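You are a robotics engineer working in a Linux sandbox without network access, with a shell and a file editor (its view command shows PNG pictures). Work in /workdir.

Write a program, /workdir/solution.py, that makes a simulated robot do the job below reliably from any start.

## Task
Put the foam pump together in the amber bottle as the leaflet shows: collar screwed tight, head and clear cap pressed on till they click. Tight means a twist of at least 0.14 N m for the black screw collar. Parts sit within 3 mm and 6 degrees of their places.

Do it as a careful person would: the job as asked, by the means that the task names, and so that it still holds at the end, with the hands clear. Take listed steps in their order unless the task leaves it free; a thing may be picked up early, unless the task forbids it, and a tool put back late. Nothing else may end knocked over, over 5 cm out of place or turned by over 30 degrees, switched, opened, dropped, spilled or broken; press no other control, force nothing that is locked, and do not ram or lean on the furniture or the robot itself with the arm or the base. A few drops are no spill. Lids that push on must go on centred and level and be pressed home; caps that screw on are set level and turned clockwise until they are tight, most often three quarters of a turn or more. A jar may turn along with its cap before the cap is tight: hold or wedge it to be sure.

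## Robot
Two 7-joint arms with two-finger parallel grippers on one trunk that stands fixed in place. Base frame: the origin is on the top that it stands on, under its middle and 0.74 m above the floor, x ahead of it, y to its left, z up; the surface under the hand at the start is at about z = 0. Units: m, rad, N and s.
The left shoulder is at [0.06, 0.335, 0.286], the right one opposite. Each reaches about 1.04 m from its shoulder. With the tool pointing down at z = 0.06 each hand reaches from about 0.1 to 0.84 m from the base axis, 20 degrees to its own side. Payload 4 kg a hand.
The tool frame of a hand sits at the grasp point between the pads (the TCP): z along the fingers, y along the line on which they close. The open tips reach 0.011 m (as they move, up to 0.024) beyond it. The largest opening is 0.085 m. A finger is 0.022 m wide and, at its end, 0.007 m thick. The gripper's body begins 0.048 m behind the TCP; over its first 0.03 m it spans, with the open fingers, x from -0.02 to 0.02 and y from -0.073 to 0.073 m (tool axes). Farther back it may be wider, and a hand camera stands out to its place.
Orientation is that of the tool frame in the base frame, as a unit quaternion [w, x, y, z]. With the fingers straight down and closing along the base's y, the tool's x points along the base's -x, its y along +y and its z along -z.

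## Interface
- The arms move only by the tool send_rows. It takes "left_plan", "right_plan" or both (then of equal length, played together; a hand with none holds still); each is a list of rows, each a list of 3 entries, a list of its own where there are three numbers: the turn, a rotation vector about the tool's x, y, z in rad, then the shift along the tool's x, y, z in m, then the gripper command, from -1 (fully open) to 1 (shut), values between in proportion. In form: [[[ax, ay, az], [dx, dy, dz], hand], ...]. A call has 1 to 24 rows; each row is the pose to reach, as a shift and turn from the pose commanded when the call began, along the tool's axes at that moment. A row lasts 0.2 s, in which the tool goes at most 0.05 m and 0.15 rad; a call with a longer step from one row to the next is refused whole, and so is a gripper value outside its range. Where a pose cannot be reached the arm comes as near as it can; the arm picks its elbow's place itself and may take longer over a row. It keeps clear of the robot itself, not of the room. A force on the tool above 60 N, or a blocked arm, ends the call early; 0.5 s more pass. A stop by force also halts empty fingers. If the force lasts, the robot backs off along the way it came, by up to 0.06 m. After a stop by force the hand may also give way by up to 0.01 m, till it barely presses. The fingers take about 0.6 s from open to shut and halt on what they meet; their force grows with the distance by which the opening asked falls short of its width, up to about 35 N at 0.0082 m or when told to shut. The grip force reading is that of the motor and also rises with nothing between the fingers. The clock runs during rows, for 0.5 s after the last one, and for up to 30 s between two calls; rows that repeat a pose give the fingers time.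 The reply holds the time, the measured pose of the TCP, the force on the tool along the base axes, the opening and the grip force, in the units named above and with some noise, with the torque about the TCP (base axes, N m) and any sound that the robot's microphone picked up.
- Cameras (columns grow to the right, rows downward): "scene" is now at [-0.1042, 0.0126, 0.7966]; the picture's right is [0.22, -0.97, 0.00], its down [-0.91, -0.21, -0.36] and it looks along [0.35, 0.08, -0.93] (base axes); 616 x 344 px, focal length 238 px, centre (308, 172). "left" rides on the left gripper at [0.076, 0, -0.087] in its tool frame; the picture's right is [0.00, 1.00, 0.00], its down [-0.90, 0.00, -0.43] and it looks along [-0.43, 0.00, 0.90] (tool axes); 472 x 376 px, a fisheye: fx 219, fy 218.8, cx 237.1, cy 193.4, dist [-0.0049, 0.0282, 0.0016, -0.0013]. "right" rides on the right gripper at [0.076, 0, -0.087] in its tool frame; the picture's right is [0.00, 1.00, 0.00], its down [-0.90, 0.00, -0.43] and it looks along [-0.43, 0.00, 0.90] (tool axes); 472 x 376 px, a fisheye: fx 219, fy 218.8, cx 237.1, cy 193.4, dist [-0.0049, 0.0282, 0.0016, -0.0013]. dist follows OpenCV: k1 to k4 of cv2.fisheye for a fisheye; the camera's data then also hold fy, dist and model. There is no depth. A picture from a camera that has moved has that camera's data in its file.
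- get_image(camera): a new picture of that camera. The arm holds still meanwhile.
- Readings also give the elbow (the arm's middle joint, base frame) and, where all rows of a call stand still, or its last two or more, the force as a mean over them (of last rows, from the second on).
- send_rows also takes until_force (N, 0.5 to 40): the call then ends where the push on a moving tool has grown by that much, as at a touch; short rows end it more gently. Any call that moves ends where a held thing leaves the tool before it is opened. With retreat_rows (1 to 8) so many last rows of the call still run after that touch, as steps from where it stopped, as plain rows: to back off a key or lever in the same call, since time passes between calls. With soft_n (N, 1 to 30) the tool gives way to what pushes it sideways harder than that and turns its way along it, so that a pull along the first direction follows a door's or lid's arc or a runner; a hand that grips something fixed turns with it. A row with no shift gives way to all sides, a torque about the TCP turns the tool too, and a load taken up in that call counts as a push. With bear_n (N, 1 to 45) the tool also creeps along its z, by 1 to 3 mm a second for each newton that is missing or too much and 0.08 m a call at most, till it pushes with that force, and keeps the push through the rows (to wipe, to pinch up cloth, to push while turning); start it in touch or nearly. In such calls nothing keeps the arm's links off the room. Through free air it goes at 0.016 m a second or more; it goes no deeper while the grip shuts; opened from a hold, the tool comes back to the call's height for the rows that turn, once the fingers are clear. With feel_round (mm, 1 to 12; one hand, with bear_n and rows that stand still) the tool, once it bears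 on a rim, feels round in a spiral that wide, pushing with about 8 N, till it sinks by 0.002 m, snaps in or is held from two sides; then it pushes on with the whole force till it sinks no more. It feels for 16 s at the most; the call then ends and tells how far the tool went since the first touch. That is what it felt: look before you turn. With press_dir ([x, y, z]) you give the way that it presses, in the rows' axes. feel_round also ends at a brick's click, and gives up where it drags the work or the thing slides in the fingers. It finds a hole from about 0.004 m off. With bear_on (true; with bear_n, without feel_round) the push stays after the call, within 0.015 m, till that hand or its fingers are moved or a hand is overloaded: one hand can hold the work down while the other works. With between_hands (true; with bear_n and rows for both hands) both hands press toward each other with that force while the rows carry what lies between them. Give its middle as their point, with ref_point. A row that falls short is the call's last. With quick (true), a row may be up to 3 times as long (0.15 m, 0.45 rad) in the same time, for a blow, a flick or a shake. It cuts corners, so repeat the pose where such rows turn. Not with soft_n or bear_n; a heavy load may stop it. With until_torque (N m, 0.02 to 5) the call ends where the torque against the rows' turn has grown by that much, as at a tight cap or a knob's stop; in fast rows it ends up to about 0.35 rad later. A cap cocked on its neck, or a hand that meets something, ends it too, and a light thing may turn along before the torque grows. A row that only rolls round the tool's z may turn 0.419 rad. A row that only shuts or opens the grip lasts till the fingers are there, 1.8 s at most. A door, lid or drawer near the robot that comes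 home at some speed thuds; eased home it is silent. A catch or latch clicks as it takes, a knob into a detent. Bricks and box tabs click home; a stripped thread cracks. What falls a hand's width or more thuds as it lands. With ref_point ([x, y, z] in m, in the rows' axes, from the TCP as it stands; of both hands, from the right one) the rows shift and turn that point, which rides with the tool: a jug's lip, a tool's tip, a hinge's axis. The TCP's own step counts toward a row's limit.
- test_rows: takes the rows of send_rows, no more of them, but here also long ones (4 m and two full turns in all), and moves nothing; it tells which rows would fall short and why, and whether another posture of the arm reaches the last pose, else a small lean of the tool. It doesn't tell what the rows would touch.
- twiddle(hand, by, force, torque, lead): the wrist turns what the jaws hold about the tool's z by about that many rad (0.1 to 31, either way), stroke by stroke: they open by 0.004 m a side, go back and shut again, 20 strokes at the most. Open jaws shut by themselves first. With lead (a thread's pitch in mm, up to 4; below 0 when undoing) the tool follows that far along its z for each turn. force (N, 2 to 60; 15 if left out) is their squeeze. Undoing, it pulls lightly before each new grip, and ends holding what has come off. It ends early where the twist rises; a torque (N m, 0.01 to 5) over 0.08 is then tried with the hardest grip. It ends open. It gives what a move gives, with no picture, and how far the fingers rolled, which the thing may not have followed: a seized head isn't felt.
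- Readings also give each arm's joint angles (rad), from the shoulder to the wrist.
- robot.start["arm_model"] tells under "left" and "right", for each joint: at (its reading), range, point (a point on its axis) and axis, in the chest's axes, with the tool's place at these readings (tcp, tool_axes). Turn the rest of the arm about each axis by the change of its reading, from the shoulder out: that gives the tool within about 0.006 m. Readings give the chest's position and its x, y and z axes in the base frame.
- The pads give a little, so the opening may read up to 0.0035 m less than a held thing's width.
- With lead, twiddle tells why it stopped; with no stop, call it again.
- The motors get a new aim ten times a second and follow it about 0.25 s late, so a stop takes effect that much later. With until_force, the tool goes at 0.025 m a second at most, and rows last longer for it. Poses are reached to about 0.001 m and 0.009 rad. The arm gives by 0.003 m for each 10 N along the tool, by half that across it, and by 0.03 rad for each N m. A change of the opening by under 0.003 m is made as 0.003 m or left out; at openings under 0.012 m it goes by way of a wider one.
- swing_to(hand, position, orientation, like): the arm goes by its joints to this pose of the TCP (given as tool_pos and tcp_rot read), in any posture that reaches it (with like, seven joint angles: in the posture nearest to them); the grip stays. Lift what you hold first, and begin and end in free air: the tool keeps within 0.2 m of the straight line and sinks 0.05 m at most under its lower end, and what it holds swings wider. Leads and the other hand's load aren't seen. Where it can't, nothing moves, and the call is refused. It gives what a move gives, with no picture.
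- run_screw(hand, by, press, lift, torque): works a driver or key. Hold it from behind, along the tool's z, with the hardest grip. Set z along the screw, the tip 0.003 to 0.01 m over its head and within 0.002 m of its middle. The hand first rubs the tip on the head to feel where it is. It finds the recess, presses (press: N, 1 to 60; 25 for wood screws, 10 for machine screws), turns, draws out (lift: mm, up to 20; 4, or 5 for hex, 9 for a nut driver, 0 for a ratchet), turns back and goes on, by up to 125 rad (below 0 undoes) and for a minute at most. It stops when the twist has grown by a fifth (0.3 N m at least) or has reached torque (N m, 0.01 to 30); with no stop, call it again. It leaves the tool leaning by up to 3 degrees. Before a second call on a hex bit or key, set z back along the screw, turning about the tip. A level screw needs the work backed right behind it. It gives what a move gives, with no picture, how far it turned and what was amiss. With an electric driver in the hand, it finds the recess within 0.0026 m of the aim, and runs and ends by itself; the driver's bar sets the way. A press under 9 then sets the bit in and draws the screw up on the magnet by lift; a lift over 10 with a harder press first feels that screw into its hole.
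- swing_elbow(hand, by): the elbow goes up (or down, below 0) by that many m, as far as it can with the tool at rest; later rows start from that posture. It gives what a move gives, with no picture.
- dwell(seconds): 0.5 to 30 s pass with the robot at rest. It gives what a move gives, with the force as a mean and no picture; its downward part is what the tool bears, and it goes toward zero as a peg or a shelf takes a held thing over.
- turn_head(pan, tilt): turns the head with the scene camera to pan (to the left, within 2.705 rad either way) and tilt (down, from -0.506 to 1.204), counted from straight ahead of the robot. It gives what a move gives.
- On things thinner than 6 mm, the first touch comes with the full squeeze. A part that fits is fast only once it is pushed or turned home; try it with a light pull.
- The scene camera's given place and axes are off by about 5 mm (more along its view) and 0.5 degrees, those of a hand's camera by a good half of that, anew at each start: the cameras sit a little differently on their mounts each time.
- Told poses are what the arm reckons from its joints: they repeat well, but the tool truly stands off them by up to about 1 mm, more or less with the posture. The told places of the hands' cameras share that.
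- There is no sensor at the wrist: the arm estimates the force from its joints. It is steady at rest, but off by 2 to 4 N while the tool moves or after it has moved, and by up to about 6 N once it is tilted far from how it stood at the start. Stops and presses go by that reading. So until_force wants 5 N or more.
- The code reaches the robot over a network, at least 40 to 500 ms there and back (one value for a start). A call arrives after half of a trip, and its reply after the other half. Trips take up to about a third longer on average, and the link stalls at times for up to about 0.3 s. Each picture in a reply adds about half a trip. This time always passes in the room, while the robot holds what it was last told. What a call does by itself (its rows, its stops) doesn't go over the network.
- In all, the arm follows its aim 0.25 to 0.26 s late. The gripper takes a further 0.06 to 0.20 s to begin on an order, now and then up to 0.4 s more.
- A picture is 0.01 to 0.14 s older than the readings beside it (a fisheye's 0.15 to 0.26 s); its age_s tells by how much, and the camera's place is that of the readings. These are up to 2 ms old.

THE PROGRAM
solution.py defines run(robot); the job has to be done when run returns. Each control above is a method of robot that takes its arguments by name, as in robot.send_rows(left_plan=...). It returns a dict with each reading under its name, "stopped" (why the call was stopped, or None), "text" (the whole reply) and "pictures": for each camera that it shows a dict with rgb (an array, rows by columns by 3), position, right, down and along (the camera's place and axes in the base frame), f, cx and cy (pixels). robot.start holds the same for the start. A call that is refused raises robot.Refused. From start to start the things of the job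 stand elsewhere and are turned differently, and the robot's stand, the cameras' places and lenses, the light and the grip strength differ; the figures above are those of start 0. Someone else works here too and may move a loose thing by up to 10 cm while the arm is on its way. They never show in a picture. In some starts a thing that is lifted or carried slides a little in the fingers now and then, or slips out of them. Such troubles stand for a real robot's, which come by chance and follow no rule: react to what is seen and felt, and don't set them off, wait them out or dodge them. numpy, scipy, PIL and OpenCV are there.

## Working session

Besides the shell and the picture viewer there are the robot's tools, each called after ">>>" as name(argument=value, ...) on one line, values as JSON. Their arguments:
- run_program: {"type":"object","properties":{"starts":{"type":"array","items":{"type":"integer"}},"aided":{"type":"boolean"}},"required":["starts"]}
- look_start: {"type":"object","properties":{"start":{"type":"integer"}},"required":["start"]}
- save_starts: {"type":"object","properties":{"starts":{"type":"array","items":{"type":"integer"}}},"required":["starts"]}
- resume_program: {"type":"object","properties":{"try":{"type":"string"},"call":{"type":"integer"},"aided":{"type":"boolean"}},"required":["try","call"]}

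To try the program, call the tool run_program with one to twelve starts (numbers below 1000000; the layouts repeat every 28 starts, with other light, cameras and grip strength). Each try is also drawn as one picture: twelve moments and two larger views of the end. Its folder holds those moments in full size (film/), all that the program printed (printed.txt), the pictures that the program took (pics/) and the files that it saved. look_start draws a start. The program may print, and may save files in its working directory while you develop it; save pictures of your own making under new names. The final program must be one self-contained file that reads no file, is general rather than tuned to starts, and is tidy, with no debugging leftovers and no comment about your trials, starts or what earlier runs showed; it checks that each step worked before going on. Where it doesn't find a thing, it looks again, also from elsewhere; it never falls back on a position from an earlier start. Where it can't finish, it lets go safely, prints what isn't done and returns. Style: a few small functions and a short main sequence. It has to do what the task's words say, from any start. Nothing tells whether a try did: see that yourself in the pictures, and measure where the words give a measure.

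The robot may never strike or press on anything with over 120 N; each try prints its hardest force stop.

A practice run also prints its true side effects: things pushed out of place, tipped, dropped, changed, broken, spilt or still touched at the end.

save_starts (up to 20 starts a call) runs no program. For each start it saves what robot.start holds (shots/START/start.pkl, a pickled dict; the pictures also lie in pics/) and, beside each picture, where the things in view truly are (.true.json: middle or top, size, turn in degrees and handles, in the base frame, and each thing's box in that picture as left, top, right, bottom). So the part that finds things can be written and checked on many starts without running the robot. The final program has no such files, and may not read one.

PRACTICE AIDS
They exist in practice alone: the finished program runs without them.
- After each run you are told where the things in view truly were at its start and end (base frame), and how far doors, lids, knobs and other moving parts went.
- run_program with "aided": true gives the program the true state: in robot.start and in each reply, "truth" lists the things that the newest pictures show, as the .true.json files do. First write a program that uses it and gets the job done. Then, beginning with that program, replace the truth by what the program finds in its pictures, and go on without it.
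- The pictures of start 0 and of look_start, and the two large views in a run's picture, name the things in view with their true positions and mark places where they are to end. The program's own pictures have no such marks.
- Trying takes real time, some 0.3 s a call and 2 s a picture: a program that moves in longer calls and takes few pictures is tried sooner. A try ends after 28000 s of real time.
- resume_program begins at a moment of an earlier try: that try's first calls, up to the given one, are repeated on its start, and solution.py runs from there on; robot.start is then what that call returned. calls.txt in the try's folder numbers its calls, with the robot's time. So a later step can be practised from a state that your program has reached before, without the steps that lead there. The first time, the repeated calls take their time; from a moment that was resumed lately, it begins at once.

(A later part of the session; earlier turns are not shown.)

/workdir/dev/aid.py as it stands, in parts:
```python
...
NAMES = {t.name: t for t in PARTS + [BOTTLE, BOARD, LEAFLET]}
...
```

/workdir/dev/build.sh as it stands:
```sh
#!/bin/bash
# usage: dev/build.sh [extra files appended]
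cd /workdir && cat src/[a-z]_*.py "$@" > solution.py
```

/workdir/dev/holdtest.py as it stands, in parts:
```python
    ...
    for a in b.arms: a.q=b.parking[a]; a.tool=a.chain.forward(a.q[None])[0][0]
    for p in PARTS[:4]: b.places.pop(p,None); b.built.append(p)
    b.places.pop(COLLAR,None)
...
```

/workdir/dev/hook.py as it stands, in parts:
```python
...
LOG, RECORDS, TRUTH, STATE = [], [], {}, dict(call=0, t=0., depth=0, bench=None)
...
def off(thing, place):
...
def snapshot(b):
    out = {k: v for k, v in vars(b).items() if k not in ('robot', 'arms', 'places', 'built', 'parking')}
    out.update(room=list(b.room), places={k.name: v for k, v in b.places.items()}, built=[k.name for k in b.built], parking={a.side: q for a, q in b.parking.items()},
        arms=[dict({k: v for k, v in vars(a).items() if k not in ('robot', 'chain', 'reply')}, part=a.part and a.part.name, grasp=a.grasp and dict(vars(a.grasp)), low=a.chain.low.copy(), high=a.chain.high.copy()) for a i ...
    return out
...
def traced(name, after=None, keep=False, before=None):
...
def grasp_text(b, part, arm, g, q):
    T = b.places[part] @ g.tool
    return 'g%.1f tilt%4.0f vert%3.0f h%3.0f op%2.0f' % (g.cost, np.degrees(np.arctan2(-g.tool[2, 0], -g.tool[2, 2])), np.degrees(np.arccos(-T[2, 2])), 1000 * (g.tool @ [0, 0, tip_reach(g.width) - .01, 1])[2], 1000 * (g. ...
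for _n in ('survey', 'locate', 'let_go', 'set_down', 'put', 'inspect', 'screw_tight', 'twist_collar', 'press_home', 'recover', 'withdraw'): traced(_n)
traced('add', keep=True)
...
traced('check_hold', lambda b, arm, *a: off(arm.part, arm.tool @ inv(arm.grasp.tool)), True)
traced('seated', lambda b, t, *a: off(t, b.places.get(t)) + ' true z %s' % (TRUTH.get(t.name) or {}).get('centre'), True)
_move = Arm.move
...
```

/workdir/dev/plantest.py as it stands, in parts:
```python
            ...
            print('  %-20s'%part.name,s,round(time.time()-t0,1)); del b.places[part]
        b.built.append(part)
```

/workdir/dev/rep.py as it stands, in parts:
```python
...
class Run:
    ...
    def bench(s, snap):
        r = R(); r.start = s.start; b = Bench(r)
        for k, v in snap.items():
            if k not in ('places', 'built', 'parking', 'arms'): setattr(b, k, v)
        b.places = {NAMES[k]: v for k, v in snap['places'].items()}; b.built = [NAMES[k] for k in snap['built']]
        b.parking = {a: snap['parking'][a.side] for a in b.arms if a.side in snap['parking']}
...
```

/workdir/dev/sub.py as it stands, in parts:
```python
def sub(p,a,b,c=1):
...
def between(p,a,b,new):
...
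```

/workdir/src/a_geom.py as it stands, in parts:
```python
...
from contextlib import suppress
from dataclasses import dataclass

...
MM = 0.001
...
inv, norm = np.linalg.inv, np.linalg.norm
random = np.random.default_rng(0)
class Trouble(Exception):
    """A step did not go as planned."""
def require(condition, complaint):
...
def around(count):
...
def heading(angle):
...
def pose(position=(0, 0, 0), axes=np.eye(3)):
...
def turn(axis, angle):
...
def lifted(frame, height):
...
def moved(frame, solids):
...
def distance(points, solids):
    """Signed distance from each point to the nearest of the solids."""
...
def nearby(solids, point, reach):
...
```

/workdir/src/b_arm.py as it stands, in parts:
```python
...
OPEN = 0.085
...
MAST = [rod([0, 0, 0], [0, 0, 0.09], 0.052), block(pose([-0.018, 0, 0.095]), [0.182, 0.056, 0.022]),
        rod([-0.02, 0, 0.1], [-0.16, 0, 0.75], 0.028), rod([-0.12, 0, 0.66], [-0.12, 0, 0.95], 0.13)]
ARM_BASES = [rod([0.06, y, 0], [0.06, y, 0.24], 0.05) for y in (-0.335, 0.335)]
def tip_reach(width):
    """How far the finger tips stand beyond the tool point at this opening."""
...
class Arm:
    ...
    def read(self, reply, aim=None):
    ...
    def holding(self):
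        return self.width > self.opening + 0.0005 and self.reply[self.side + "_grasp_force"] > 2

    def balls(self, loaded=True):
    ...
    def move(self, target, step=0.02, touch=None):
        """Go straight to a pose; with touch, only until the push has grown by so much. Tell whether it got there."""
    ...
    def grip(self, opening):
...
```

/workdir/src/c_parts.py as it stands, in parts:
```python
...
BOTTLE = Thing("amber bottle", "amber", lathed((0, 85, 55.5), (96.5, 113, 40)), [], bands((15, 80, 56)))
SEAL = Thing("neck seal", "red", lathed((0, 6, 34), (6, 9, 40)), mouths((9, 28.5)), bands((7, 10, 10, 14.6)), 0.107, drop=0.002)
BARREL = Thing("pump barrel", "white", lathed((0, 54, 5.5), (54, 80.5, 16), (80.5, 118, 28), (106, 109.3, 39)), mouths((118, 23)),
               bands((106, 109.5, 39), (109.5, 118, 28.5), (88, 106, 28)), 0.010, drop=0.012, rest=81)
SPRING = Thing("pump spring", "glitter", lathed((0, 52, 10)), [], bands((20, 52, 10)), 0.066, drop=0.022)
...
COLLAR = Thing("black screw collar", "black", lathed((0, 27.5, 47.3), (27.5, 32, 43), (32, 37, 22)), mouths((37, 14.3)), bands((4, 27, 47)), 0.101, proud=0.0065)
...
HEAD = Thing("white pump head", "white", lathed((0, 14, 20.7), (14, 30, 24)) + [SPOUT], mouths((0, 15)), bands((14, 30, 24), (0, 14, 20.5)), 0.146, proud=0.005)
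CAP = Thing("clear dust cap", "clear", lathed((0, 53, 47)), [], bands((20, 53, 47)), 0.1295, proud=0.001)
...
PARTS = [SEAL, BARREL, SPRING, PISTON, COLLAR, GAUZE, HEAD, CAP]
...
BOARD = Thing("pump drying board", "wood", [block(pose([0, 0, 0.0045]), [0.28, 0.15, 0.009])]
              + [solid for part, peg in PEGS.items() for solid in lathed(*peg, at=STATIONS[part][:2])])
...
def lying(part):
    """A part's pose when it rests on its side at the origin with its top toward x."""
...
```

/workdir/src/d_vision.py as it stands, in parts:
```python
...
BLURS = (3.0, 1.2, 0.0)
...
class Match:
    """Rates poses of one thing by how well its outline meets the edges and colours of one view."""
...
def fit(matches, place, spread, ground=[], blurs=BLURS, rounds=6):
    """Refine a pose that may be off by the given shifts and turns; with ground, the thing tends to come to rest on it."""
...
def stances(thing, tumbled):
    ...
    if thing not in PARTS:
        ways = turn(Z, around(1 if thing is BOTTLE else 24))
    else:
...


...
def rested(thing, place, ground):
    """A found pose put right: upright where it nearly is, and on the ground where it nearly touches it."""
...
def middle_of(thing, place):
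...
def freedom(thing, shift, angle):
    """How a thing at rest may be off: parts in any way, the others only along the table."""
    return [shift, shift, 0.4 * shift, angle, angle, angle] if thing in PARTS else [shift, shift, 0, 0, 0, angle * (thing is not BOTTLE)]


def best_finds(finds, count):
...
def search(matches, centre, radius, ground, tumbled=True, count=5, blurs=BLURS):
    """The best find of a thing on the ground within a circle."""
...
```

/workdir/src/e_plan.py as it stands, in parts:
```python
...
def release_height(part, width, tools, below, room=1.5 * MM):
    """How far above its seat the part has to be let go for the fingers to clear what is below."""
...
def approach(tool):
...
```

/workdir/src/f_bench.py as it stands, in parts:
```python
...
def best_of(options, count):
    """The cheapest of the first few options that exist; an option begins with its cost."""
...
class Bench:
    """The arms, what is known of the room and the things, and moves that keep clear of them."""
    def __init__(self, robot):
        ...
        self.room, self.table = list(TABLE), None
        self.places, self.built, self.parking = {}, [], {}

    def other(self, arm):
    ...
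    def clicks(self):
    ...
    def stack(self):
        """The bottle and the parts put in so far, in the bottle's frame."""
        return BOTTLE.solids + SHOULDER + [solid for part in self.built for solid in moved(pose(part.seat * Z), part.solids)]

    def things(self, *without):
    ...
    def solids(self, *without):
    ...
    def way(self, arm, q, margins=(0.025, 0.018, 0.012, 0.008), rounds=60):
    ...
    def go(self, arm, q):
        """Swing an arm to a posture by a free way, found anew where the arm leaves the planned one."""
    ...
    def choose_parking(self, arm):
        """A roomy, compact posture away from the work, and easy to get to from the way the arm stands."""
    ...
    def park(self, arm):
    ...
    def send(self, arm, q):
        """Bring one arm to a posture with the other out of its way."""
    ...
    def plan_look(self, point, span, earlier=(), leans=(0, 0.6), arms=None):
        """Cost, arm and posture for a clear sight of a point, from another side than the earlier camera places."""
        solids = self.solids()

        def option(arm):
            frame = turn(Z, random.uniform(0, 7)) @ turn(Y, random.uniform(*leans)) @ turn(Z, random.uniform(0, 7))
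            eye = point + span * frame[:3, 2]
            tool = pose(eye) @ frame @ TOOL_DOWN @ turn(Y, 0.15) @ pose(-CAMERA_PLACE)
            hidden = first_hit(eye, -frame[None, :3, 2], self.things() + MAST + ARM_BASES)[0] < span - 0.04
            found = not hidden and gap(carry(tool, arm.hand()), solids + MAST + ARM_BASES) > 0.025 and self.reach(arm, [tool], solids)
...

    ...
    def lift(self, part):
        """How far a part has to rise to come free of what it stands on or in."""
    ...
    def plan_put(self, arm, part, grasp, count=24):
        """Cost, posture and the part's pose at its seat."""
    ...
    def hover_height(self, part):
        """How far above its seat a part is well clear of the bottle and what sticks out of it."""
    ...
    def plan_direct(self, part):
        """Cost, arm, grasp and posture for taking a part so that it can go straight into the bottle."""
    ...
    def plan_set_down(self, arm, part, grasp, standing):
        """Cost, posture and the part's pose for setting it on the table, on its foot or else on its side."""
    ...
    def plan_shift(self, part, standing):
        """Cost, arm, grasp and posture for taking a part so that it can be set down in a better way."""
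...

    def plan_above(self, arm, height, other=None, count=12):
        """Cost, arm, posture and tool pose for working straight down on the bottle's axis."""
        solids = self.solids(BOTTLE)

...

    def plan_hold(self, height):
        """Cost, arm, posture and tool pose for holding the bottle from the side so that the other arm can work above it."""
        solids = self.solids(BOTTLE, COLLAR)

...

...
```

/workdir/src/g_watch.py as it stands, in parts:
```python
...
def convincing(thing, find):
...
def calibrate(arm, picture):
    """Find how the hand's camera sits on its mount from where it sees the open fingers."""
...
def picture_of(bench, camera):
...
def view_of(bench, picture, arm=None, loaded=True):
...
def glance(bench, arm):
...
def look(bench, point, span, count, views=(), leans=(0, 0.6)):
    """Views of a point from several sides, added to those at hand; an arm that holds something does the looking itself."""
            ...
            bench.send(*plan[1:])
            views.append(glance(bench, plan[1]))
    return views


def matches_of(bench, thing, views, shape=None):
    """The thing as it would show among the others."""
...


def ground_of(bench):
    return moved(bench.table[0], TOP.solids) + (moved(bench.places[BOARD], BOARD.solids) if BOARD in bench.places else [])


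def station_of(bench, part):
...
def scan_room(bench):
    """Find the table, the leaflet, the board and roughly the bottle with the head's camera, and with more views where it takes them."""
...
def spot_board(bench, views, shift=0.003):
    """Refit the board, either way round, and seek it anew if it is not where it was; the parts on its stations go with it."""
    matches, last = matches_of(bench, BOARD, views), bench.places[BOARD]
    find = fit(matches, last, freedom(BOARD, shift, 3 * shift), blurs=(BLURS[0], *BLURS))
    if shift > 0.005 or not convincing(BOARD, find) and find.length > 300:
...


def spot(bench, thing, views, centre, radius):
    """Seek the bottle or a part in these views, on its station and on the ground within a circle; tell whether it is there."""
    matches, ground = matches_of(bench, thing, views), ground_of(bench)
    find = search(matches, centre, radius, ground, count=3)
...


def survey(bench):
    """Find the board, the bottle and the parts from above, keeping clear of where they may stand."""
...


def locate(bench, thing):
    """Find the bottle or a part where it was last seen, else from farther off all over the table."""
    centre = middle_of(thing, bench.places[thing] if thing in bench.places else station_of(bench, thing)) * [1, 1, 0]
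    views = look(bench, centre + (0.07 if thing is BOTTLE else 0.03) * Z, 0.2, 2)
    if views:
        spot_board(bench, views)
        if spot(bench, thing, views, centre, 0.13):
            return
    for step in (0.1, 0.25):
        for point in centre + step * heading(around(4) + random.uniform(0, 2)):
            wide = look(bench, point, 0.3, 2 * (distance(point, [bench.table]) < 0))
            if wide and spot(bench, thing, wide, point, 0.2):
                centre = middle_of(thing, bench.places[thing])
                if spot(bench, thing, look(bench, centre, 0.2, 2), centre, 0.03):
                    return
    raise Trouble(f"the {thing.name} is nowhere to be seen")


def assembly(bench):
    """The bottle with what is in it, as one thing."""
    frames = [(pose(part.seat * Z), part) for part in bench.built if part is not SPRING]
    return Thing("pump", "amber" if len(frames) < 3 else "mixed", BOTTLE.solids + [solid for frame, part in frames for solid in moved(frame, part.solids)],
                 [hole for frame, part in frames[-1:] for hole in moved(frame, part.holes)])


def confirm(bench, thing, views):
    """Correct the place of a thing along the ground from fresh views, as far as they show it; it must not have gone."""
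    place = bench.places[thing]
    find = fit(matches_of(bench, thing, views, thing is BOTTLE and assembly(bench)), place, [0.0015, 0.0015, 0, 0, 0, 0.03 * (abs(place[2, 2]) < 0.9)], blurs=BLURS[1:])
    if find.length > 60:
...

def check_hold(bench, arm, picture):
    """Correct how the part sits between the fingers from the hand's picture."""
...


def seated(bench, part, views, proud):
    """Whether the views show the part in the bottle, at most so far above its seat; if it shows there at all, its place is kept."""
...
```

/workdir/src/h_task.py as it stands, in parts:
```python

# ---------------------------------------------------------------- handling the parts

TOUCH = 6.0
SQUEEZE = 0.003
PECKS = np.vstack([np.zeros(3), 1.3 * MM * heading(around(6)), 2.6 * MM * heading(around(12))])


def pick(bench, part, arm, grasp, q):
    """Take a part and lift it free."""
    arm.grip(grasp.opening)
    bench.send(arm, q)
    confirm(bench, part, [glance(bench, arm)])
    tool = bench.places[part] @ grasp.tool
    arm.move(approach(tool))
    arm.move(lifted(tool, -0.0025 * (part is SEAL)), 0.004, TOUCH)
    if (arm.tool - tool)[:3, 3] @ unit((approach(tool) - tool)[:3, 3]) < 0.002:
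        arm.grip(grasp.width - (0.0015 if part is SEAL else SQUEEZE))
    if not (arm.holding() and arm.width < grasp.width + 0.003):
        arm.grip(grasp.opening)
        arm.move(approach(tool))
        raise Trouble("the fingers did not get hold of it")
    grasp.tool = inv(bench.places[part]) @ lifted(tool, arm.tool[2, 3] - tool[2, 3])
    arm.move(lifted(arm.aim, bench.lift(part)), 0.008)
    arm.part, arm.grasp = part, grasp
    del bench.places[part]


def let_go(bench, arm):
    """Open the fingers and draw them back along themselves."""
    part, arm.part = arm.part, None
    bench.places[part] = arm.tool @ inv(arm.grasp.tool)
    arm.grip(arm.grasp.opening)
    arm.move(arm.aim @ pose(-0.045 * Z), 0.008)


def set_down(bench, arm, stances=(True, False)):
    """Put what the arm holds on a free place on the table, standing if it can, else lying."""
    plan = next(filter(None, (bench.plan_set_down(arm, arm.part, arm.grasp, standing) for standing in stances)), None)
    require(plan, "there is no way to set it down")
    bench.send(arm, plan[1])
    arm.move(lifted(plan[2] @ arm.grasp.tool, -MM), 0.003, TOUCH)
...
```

View /tmp/m.png

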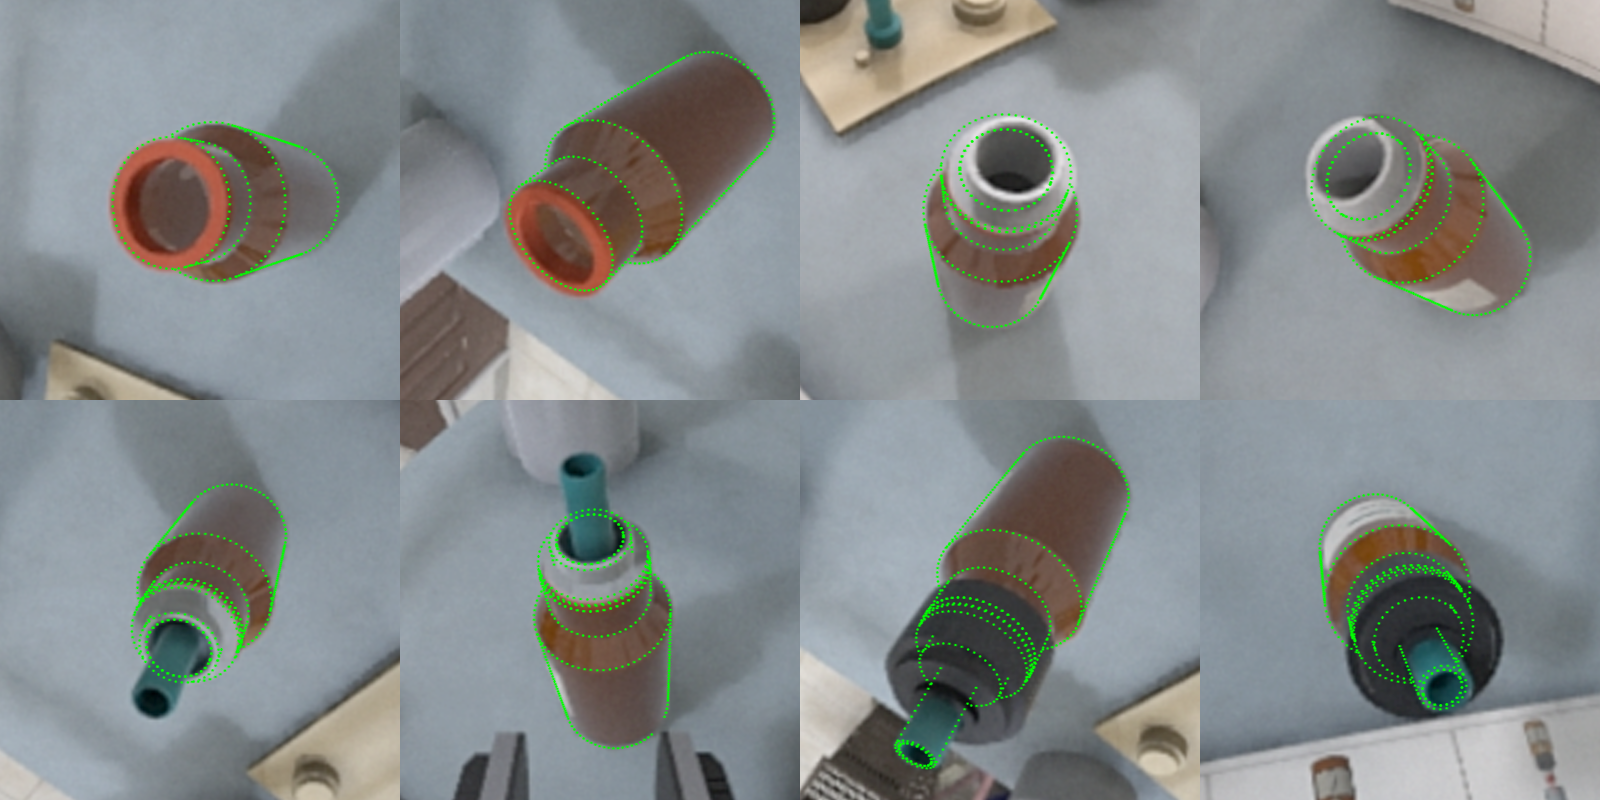

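```bash
cd /workdir && python3 - <<'EOF'
import sys; sys.path.insert(0,'dev')
from sub import *
sub('src/b_arm.py','''        return self.width > self.opening + 0.0005 and self.reply[self.side + "_grasp_force"] > 2''','''        return self.width > self.opening + 0.0012''')
sub('src/f_bench.py','self.places, self.built, self.parking = {}, [], {}','''self.places, self.parking = {}, {}
        self.fitted = {}      # the parts in the bottle, with the heights of their feet''')
sub('src/f_bench.py','[solid for part in self.built for solid in moved(pose(part.seat * Z), part.solids)]','[solid for part, height in self.fitted.items() for solid in moved(pose(height * Z), part.solids)]')
sub('src/f_bench.py','''        solids = self.solids()

        def option(arm):
            frame = turn''','''        solids, screens = self.solids(), [solid for solid in self.things() if norm((solid[0][:3, 3] - point)[:2]) > 0.02]

        def option(arm):
            frame = turn''')
sub('src/f_bench.py','self.things() + MAST + ARM_BASES)[0] < span','screens + MAST + ARM_BASES)[0] < span')
sub('src/f_bench.py','self.solids(BOTTLE, COLLAR)','self.solids(BOTTLE)')
sub('src/f_bench.py','''

    def plan_above''','''
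    def plan_above''')
sub('src/g_watch.py','''            views.append(glance(bench, plan[1]))
    return views''','''            views.append(glance(bench, plan[1]))
    require(views, "no hand can get a sight of the place")
    return views''')
between('src/g_watch.py','def matches_of','def ground_of','''def matches_of(bench, thing, views, place):
    """The thing as it would show among the others, at about this place or in the open."""
    others, shape = MAST[:3] + ARM_BASES + bench.things(thing), assembly(bench) if thing is BOTTLE else thing
    return [Match(shape, view, others, nearby(others, middle_of(thing, place), 0.04 * (thing is not BOARD))) for view in views]


def assembly(bench):
    """The bottle with what shows of the parts in it, as one thing."""
    frames = [(pose(height * Z), part) for part, height in bench.fitted.items() if part not in (SPRING, CAP)]
    return replace(BOTTLE, solids=BOTTLE.solids + [solid for frame, part in frames for solid in moved(frame, part.solids)],
                   holes=[hole for frame, part in frames[-1:] for hole in moved(frame, part.holes)])


''')
sub('src/a_geom.py','import dataclass','import dataclass, replace')
sub('src/g_watch.py','''    matches, last = matches_of(bench, BOARD, views), bench.places[BOARD]
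''','''    last = bench.places[BOARD]
    matches = matches_of(bench, BOARD, views, last)
''')
between('src/g_watch.py','''    matches, ground = matches_of(bench, thing, views)''','def survey','''    ground, station = ground_of(bench), station_of(bench, thing) if thing in PARTS else pose(Z)
    matches = matches_of(bench, thing, views, station)
    find = search(matches, centre, radius, ground, count=3)
    find.place = rested(thing, find.place, ground)
    home = fit(matches, station, freedom(BOARD, 0.7 * MM, 0), blurs=BLURS[1:], rounds=3)
    find = home if home.score > 0.85 * find.score else find
    if convincing(thing, find):
        bench.places[thing] = find.place
    return convincing(thing, find)


''')
between('src/g_watch.py','def locate','def check_hold','''def locate(bench, thing):
    """Find the bottle or a part where it was last seen, else from farther off all over the table."""
    centre = middle_of(thing, bench.places[thing] if thing in bench.places else station_of(bench, thing)) * [1, 1, 0]
    height = (0.09 if thing is BOTTLE else 0.03) * Z
    with suppress(Trouble):
        views = look(bench, centre + height, 0.2, 2)
        spot_board(bench, views)
        if spot(bench, thing, views, centre, 0.13):
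            return
    for step in (0.1, 0.25):
        for point in centre + step * heading(around(4) + random.uniform(0, 2)):
            with suppress(Trouble):
                if distance(point, [bench.table]) < 0 and spot(bench, thing, look(bench, point, 0.3, 2), point, 0.2):
                    near = middle_of(thing, bench.places[thing]) * [1, 1, 0]
                    if spot(bench, thing, look(bench, near + height, 0.2, 2), near, 0.03):
                        return
    raise Trouble(f"the {thing.name} is nowhere to be seen")


def confirm(bench, thing, views):
    """Correct the place of a thing along the ground from fresh views, as far as they show it; it must not have gone."""
    place = bench.places[thing]
    find = fit(matches_of(bench, thing, views, place), place, [0.0015, 0.0015, 0, 0, 0, 0.03 * (abs(place[2, 2]) < 0.9)], blurs=BLURS[1:])
    if find.length > 60:
        require(convincing(thing, find), f"the {thing.name} is no longer where it was")
        bench.places[thing] = find.place


''')
between('src/g_watch.py','def seated',None,'''def spot_fitted(bench, part, views):
    """The best find of a part at the top of the stack, seated or cocked."""
    guess = lifted(bench.places[BOTTLE], bench.fitted[part])
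    below = moved(bench.places[BOTTLE], bench.stack()[:-len(part.solids)])
    matches = [Match(part, view, MAST[:3] + ARM_BASES + bench.things(BOTTLE), below) for view in views]
    starts = [guess @ turn(Z, yaw) for yaw in around(8 if part is HEAD else 1)]
    finds = [fit(matches, start, [MM, MM, 0.002, 0.02, 0.02, 0.3 * (part is HEAD)], blurs=BLURS[1:]) for start in starts]
    if best_finds(finds, 1)[0].quality < 0.15:
        finds += [fit(matches, lifted(guess, rise), [0.003, 0.003, 0.004, 0.15, 0.15, 0.1], blurs=(BLURS[1], *BLURS[1:])) for rise in np.arange(0, 0.03, 0.004)]
    return best_finds(finds, 1)[0]


def inspect(bench, part):
    """Make sure from two sides, in doubt from two more, that a part sits in the bottle; tell how far above its seat."""
    views, leans = [], (0.1, 0.35) if part is SPRING else (0.4, 0.9)
    for _ in range(2):
        views = look(bench, bench.places[BOTTLE][:3, 3] + (part.seat + part.height - 0.02) * Z, 0.18, 2, views, leans)
        confirm(bench, BOTTLE, views)
        find = spot_fitted(bench, part, views)
        top = (inv(bench.places[BOTTLE]) @ find.place @ [0, 0, part.height, 1])[:3] - (part.seat + part.height) * Z
        if part is SPRING or convincing(part, find) and norm(top[:2]) < 0.004 and -0.005 < top[2] < part.proud + 0.004 and find.place[2, 2] > 0.98:
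            return top[2]
    del bench.fitted[part]
    bench.places[part] = find.place if convincing(part, find) else bench.places[BOTTLE]
    raise Trouble("it is not in its place")
''')
open('/workdir/src/h_task.py','w').write('''

# ---------------------------------------------------------------- handling the parts

TOUCH = 6.0
SQUEEZE = 0.003
TIGHT = 0.3
PECKS = np.vstack([np.zeros(3), 1.3 * MM * heading(around(6)), 2.6 * MM * heading(around(12))])


def arrive(bench, arm, q, thing, tool):
    """Bring an arm near a thing and look; the tool pose follows the thing to where it now shows."""
    last = bench.places[thing]
    bench.go(arm, q)
    confirm(bench, thing, [glance(bench, arm)])
    return bench.places[thing] @ inv(last) @ tool


def pick(bench, part, arm, grasp, q):
    """Take a part and lift it free."""
    arm.grip(grasp.opening)
    bench.park(bench.other(arm))
    tool = arrive(bench, arm, q, part, bench.places[part] @ grasp.tool)
    arm.move(approach(tool))
    if part is SEAL and not arm.move(lifted(tool, -0.005), 0.003, TOUCH) and arm.tool[2, 3] < tool[2, 3] + 0.002:
        tool = lifted(arm.aim, 0.7 * MM)      # just clear of the peg inside the ring
    arm.move(tool, 0.004, None if part is SEAL else TOUCH)
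    if norm(arm.tool[:3, 3] - tool[:3, 3]) < 0.002:
        arm.grip(grasp.width - SQUEEZE)
    if not (arm.holding() and arm.width < grasp.width + 0.003):
        arm.grip(grasp.opening)
        arm.move(approach(tool))
        raise Trouble("the fingers did not get hold of it")
    arm.move(lifted(arm.aim, bench.lift(part)), 0.008)
    arm.part, arm.grasp = part, grasp
    del bench.places[part]


def let_go(arm):
    """Open the fingers and draw them back along themselves."""
    arm.part = None
    arm.grip(arm.grasp.opening)
    arm.move(arm.aim @ pose(-0.045 * Z), 0.008)


def set_down(bench, arm, stances=(True, False)):
    """Put what the arm holds on a free place on the table, standing if it can, else lying."""
    plan = next(filter(None, (bench.plan_set_down(arm, arm.part, arm.grasp, standing) for standing in stances)), None)
    require(plan, "there is no way to set it down")
    bench.send(arm, plan[1])
    arm.move(lifted(plan[2] @ arm.grasp.tool, -MM), 0.003, TOUCH)
    bench.places[arm.part] = plan[2]
    let_go(arm)


def fetch(bench, part):
    """The arm that holds the part so that it can go in; a part that lies awkwardly is first set down in a better way."""
    for _ in range(3):
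        if part not in bench.places or part is BARREL or bench.places[part][2, 3] < 0.08:
            locate(bench, part)
        plan = bench.plan_direct(part)
        if plan:
            pick(bench, part, *plan[1:])
            return plan[1]
        plan, standing = next(((plan, standing) for standing in (True, False) for plan in [bench.plan_shift(part, standing)] if plan), (None, None))
        require(plan, "neither hand can get at it")
        pick(bench, part, *plan[1:])
        set_down(bench, plan[1], [standing])
    raise Trouble("it keeps lying awkwardly")


def feel_in(arm, tool, push):
    """Lower the held part till the tool is at this pose; where it is stopped short, lift it a little and try beside."""
    centre, least, peck, height = np.zeros(3), np.inf, 0, arm.aim[2, 3] - tool[2, 3]
    while peck < len(PECKS):
        aim = pose(centre + PECKS[peck]) @ tool
        arm.move(lifted(aim, height))
        arm.move(lifted(aim, -0.002), 0.003, push)
        short = arm.tool[2, 3] - tool[2, 3]
        if not arm.holding() or short < 0.0025:
            return arm.holding()
        if short < least - 0.002:
            centre, least, peck = centre + PECKS[peck], short, 0
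        peck, height = peck + 1, short + 0.002
        arm.move(lifted(aim, height))
    return False


def turn_toward(frame, other):
    """The turn about its z that brings a frame nearest to another."""
    axes = frame[:3, :3].T @ other[:3, :3]
    return np.arctan2(axes[1, 0] - axes[0, 1], axes[0, 0] + axes[1, 1])


def put(bench, arm):
    """Carry the held part over the bottle, feel it into its place and let go."""
    part, plan = arm.part, bench.plan_put(arm, arm.part, arm.grasp)
    require(plan, "the hand can't bring it to the bottle")
    bench.send(arm, plan[1])
    require(arm.holding(), "it slipped out of the fingers")
    picture = picture_of(bench, arm.side)
    if part is not SPRING:
        check_hold(bench, arm, picture)
    confirm(bench, BOTTLE, [view_of(bench, picture, arm)])
    seat = lifted(bench.places[BOTTLE], part.seat) @ turn(Z, turn_toward(bench.places[BOTTLE], arm.aim @ inv(arm.grasp.tool)))
    above = release_height(part, arm.grasp.width, arm.grasp.tool, bench.stack(), 0)
    require(above < np.inf, "it has slid too far in the fingers")
    hover = lifted(seat @ arm.grasp.tool, bench.hover_height(part))
    arm.move(hover)
    if not feel_in(arm, lifted(seat @ arm.grasp.tool, part.proud + above), 12 if part is HEAD else TOUCH):
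        arm.move(lifted(arm.aim, hover[2, 3] - arm.aim[2, 3]), 0.008)
        raise Trouble("it does not go in" if arm.holding() else "it slipped out of the fingers")
    let_go(arm)
    bench.fitted[part] = part.seat + part.proud


def screw_tight(bench):
    """Hold the bottle with one hand and turn the collar with the other until it resists."""
    height = bench.fitted[COLLAR] + 0.009 + tip_reach(0.047)
    plan = bench.plan_hold(height)
    require(plan, "neither hand can hold the bottle")
    _, holder, q, tool = plan
    holder.grip(OPEN)
    bench.park(bench.other(holder))
    tool = arrive(bench, holder, q, BOTTLE, tool)
    holder.move(approach(tool))
    try:
        require(holder.move(tool, 0.004, TOUCH), "the hand met something on its way to the bottle")
        holder.grip(0.047)
        require(0.052 < holder.width < 0.06, "the fingers missed the bottle")
        twist_collar(bench, bench.plan_above(bench.other(holder), height, holder.balls()))
    finally:
        holder.grip(OPEN)
        holder.move(approach(tool), 0.008)


def twist_collar(bench, plan):
    require(plan, "the hand can't get above the collar")
    _, arm, q, tool = plan
    arm.grip(0.07)
    tool = arrive(bench, arm, q, BOTTLE, tool)
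    arm.move(lifted(tool, 0.04))
    try:
        require(arm.move(tool, 0.004, TOUCH), "the hand met something on its way to the collar")
        for _ in range(3):
            arm.read(bench.robot.twiddle(hand=arm.side, by=20, force=20, torque=TIGHT, lead=3))
            if arm.reply["stopped"]:
                break
    finally:
        arm.grip(0.07)
        arm.move(lifted(arm.aim, 0.05), 0.008)


def press_home(bench, part):
    """Press on the top of a part with the closed fingers until it clicks."""
    plan = best_of((bench.plan_above(arm, part.seat + part.height + tip_reach(0)) for arm in bench.arms), 2)
    require(plan, "neither hand can get above it")
    _, arm, q, tool = plan
    arm.grip(0)
    bench.park(bench.other(arm))
    tool = arrive(bench, arm, q, BOTTLE, tool)
    for push in (25, 40):
        arm.move(lifted(tool, 0.012))
        arm.move(lifted(tool, -0.03), 0.0015, push)
        if bench.clicks() > (part is CAP):
            break
    rest = arm.tool[2, 3] - tool[2, 3]
    arm.move(lifted(tool, 0.04))
    require(abs(rest) < 0.004, "it does not go home")


def recover(bench):
    """Take stock after a trouble: forget a part that is no longer held and find the bottle again."""
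    for arm in bench.arms:
        if arm.part and not arm.holding():
            bench.places[arm.part], arm.part = pose(arm.tool[:3, 3] * [1, 1, 0]), None
    locate(bench, BOTTLE)


def add(bench, part):
    """Get one part into its place and make it fast, starting over where a step fails."""
    for attempt in range(8):
        try:
            if attempt:
                recover(bench)
            if part not in bench.fitted:
                put(bench, next((arm for arm in bench.arms if arm.part), None) or fetch(bench, part))
            inspect(bench, part)
            if part.proud:
                screw_tight(bench) if part is COLLAR else press_home(bench, part)
                bench.fitted[part] = part.seat
                require(inspect(bench, part) < 0.003, "it is not home")
            return
        except Trouble as trouble:
            print(f"{part.name}: {trouble}")
    raise Trouble(f"gave up on the {part.name}")


def withdraw(bench):
    """Let go of everything and take both hands away."""
    for arm in bench.arms:
        with suppress(Trouble):
            if arm.part:
                set_down(bench, arm)
        with suppress(Trouble):
            if arm in bench.parking:
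                bench.park(arm)


def run(robot):
    bench, missing = Bench(robot), list(PARTS)
    try:
        for arm in bench.arms:
            calibrate(arm, robot.start["pictures"][arm.side])
        scan_room(bench)
        for arm in bench.arms:
            bench.choose_parking(arm)
        survey(bench)
        while missing:
            add(bench, missing[0])
            del missing[0]
    except Trouble as trouble:
        print(trouble)
    withdraw(bench)
    print("Not done: " + ", ".join(part.name for part in missing) if missing else "The pump is put together.")
''')
sub('src/d_vision.py','ways = turn(Z, around(1 if thing is BOTTLE else 24))','ways = turn(Z, around(1 if thing.name == BOTTLE.name else 24))')
sub('src/d_vision.py','angle * (thing is not BOTTLE)]','angle * (thing.name != BOTTLE.name)]')
# dev side
sub('dev/hook.py',"'built', 'parking')}","'fitted', 'parking')}")
sub('dev/hook.py',"built=[k.name for k in b.built]","fitted={k.name: v for k, v in b.fitted.items()}")
sub('dev/hook.py',"'let_go', ","")
between('dev/hook.py',"traced('seated'","_move = ","""def fitted_text(b, t, *a):
    f = FOUND[-1]; return 'q%.2f/%d ' % (f.quality, f.length) + off(t, f.place) + ' true %s' % (TRUTH.get(t.name) or {}).get('centre')
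FOUND = []
_spot_fitted = spot_fitted
def spot_fitted(*a): FOUND.append(_spot_fitted(*a)); return FOUND[-1]
traced('spot_fitted', fitted_text, True)
""")
sub('dev/hook.py',"np.arccos(-T[2, 2])","np.arccos(min(1, -T[2, 2]))")
sub('dev/rep.py',"'built', 'parking'","'fitted', 'parking'")
sub('dev/rep.py',"b.built = [NAMES[k] for k in snap['built']]","b.fitted = {NAMES[k]: v for k, v in snap['fitted'].items()}")
sub('dev/plantest.py',"b.built.append(part)","b.fitted[part]=part.seat")
sub('dev/holdtest.py',"b.built.append(p)","b.fitted[p]=p.seat")
EOF
grep -n "thing.middle\[2\]\|thing.size" src/d_vision.py | cut -c1-200
```

```text
186:        length, support = sum(outline[1].sum() for outline in outlines), nearby(ground, middle, 2 * thing.size + 0.04) * (thing in PARTS)
204:    steps = np.arange(-radius, radius, max(thing.size / 15, 0.003))
207:    for height in (0.05, 0.06) if thing is CAP else (0.01, 0.02, 0.03) if thing in PARTS else [np.clip(thing.middle[2], 0, 0.05)]:
213:    votes = allowed * blurred((votes * allowed).reshape(len(steps), -1), 0.5 * thing.size / (steps[1] - steps[0])).ravel()
217:        votes[norm(spots - spot, axis=1) < (max(1.7 * thing.size, 0.02) if thing in PARTS else thing.size)] = 0
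263:    reach, coarse = max(0.3 * thing.size, 0.005), BLURS[thing in PARTS]
```

```bash
cd /workdir && dev/build.sh dev/aid.py dev/hook.py && python3 -m pyflakes solution.py 2>/dev/null | head; python3 -c "exec(open('solution.py').read())"
```

```text
(no output)
```

>>> run_program(starts=[24,19], aided=true)

```text
start 24: the program ran to its end; ended at 1135 s after 412 calls; force stops 0; side effects: none; picture: runs/049_start24/film.png
truly, at the start (base frame, m): amber bottle middle [0.199, 0.166, 0.057], turned -102.0 degrees; neck seal middle [0.112, 0.015, 0.026], turned -90.0 degrees; pump barrel middle [0.192, -0.195, 0.072], turned -90.0 degrees; pump spring middle [0.112, -0.055, 0.035], turned -90.0 degrees; teal piston middle [0.172, 0.005, 0.035], turned -25.0 degrees; yellow gauze insert middle [0.112, -0.125, 0.031], turned -90.0 degrees; black screw collar middle [0.192, -0.055, 0.028], turned -90.0 degrees; white pump head middle [0.032, -0.241, 0.011], turned -141.0 degrees; clear dust cap middle [0.192, -0.125, 0.036], turned -90.0 degrees; leaflet middle [0.414, 0.129, 0.133], turned -81.0 degrees; pump drying board middle [0.152, -0.09, 0.047], turned -90.0 degrees
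truly, at the end (base frame, m): amber bottle middle [0.199, 0.166, 0.057], turned -101.0 degrees; neck seal middle [0.185, -0.042, 0.018], turned -56.0 degrees; teal piston middle [0.199, 0.167, 0.131], turned -46.0 degrees; yellow gauze insert middle [0.172, 0.347, 0.005], turned -61.0 degrees; black screw collar middle [0.199, 0.166, 0.12], turned -104.0 degrees; white pump head middle [0.032, -0.241, 0.011], turned -141.0 degrees; clear dust cap middle [0.192, -0.125, 0.036], turned -90.0 degrees
teal piston: the fingers did not get hold of it
teal piston: the fingers did not get hold of it
teal piston: the fingers did not get hold of it
teal piston: the fingers did not get hold of it
teal piston: the fingers did not get hold of it
teal piston: the fingers did not get hold of it
yellow gauze insert: it is not in its place
yellow gauze insert: it is not in its place
yellow gauze insert: neither hand can get at it
yellow gauze insert: neither hand can get at it
yellow gauze insert: neither hand can get at it
yellow gauze insert: neither hand can get at it
yellow gauze insert: neither hand can get at it
yellow gauze insert: neither hand can get at it
gave up on the yellow gauze insert
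Not done: yellow gauze insert, white pump head, clear dust cap
calls 412 t 1134.9 cpu 161

start 19: the program ran to its end; ended at 644 s after 257 calls; force stops 0; side effects: none; picture: runs/049_start19/film.png
truly, at the start (base frame, m): amber bottle middle [0.197, 0.152, 0.057], turned -123.0 degrees; neck seal middle [0.112, 0.015, 0.026], turned -90.0 degrees; pump barrel middle [0.192, -0.195, 0.072], turned -90.0 degrees; pump spring middle [0.112, -0.055, 0.035], turned -90.0 degrees; teal piston middle [0.22, 0.098, 0.009], turned -4.0 degrees; yellow gauze insert middle [0.112, -0.125, 0.031], turned -90.0 degrees; black screw collar middle [0.192, -0.055, 0.028], turned -90.0 degrees; white pump head middle [0.057, -0.156, 0.011], turned -177.0 degrees; clear dust cap middle [0.192, -0.125, 0.036], turned -90.0 degrees; leaflet middle [0.435, 0.272, 0.133], turned -89.0 degrees
truly, at the end (base frame, m): amber bottle middle [0.197, 0.152, 0.057], turned -123.0 degrees; neck seal middle [0.196, 0.152, 0.112], turned -125.0 degrees; pump barrel middle [0.197, 0.152, 0.069], turned -60.0 degrees; pump spring middle [0.197, 0.152, 0.092], turned -135.0 degrees; teal piston middle [0.351, -0.047, 0.01], turned 61.0 degrees; yellow gauze insert middle [0.112, -0.125, 0.031], turned -90.0 degrees; black screw collar middle [0.193, -0.055, 0.028], turned -90.0 degrees; white pump head middle [0.057, -0.156, 0.011], turned -177.0 degrees; clear dust cap middle [0.192, -0.125, 0.036], turned -90.0 degrees
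neck seal: the fingers did not get hold of it
teal piston: the amber bottle is no longer where it was
teal piston: the amber bottle is no longer where it was
teal piston: the amber bottle is no longer where it was
teal piston: the amber bottle is no longer where it was
teal piston: the amber bottle is no longer where it was
teal piston: the amber bottle is no longer where it was
teal piston: the amber bottle is no longer where it was
teal piston: the amber bottle is no longer where it was
gave up on the teal piston
Not done: teal piston, black screw collar, yellow gauze insert, white pump head, clear dust cap
calls 257 t 643.6 cpu 107
```

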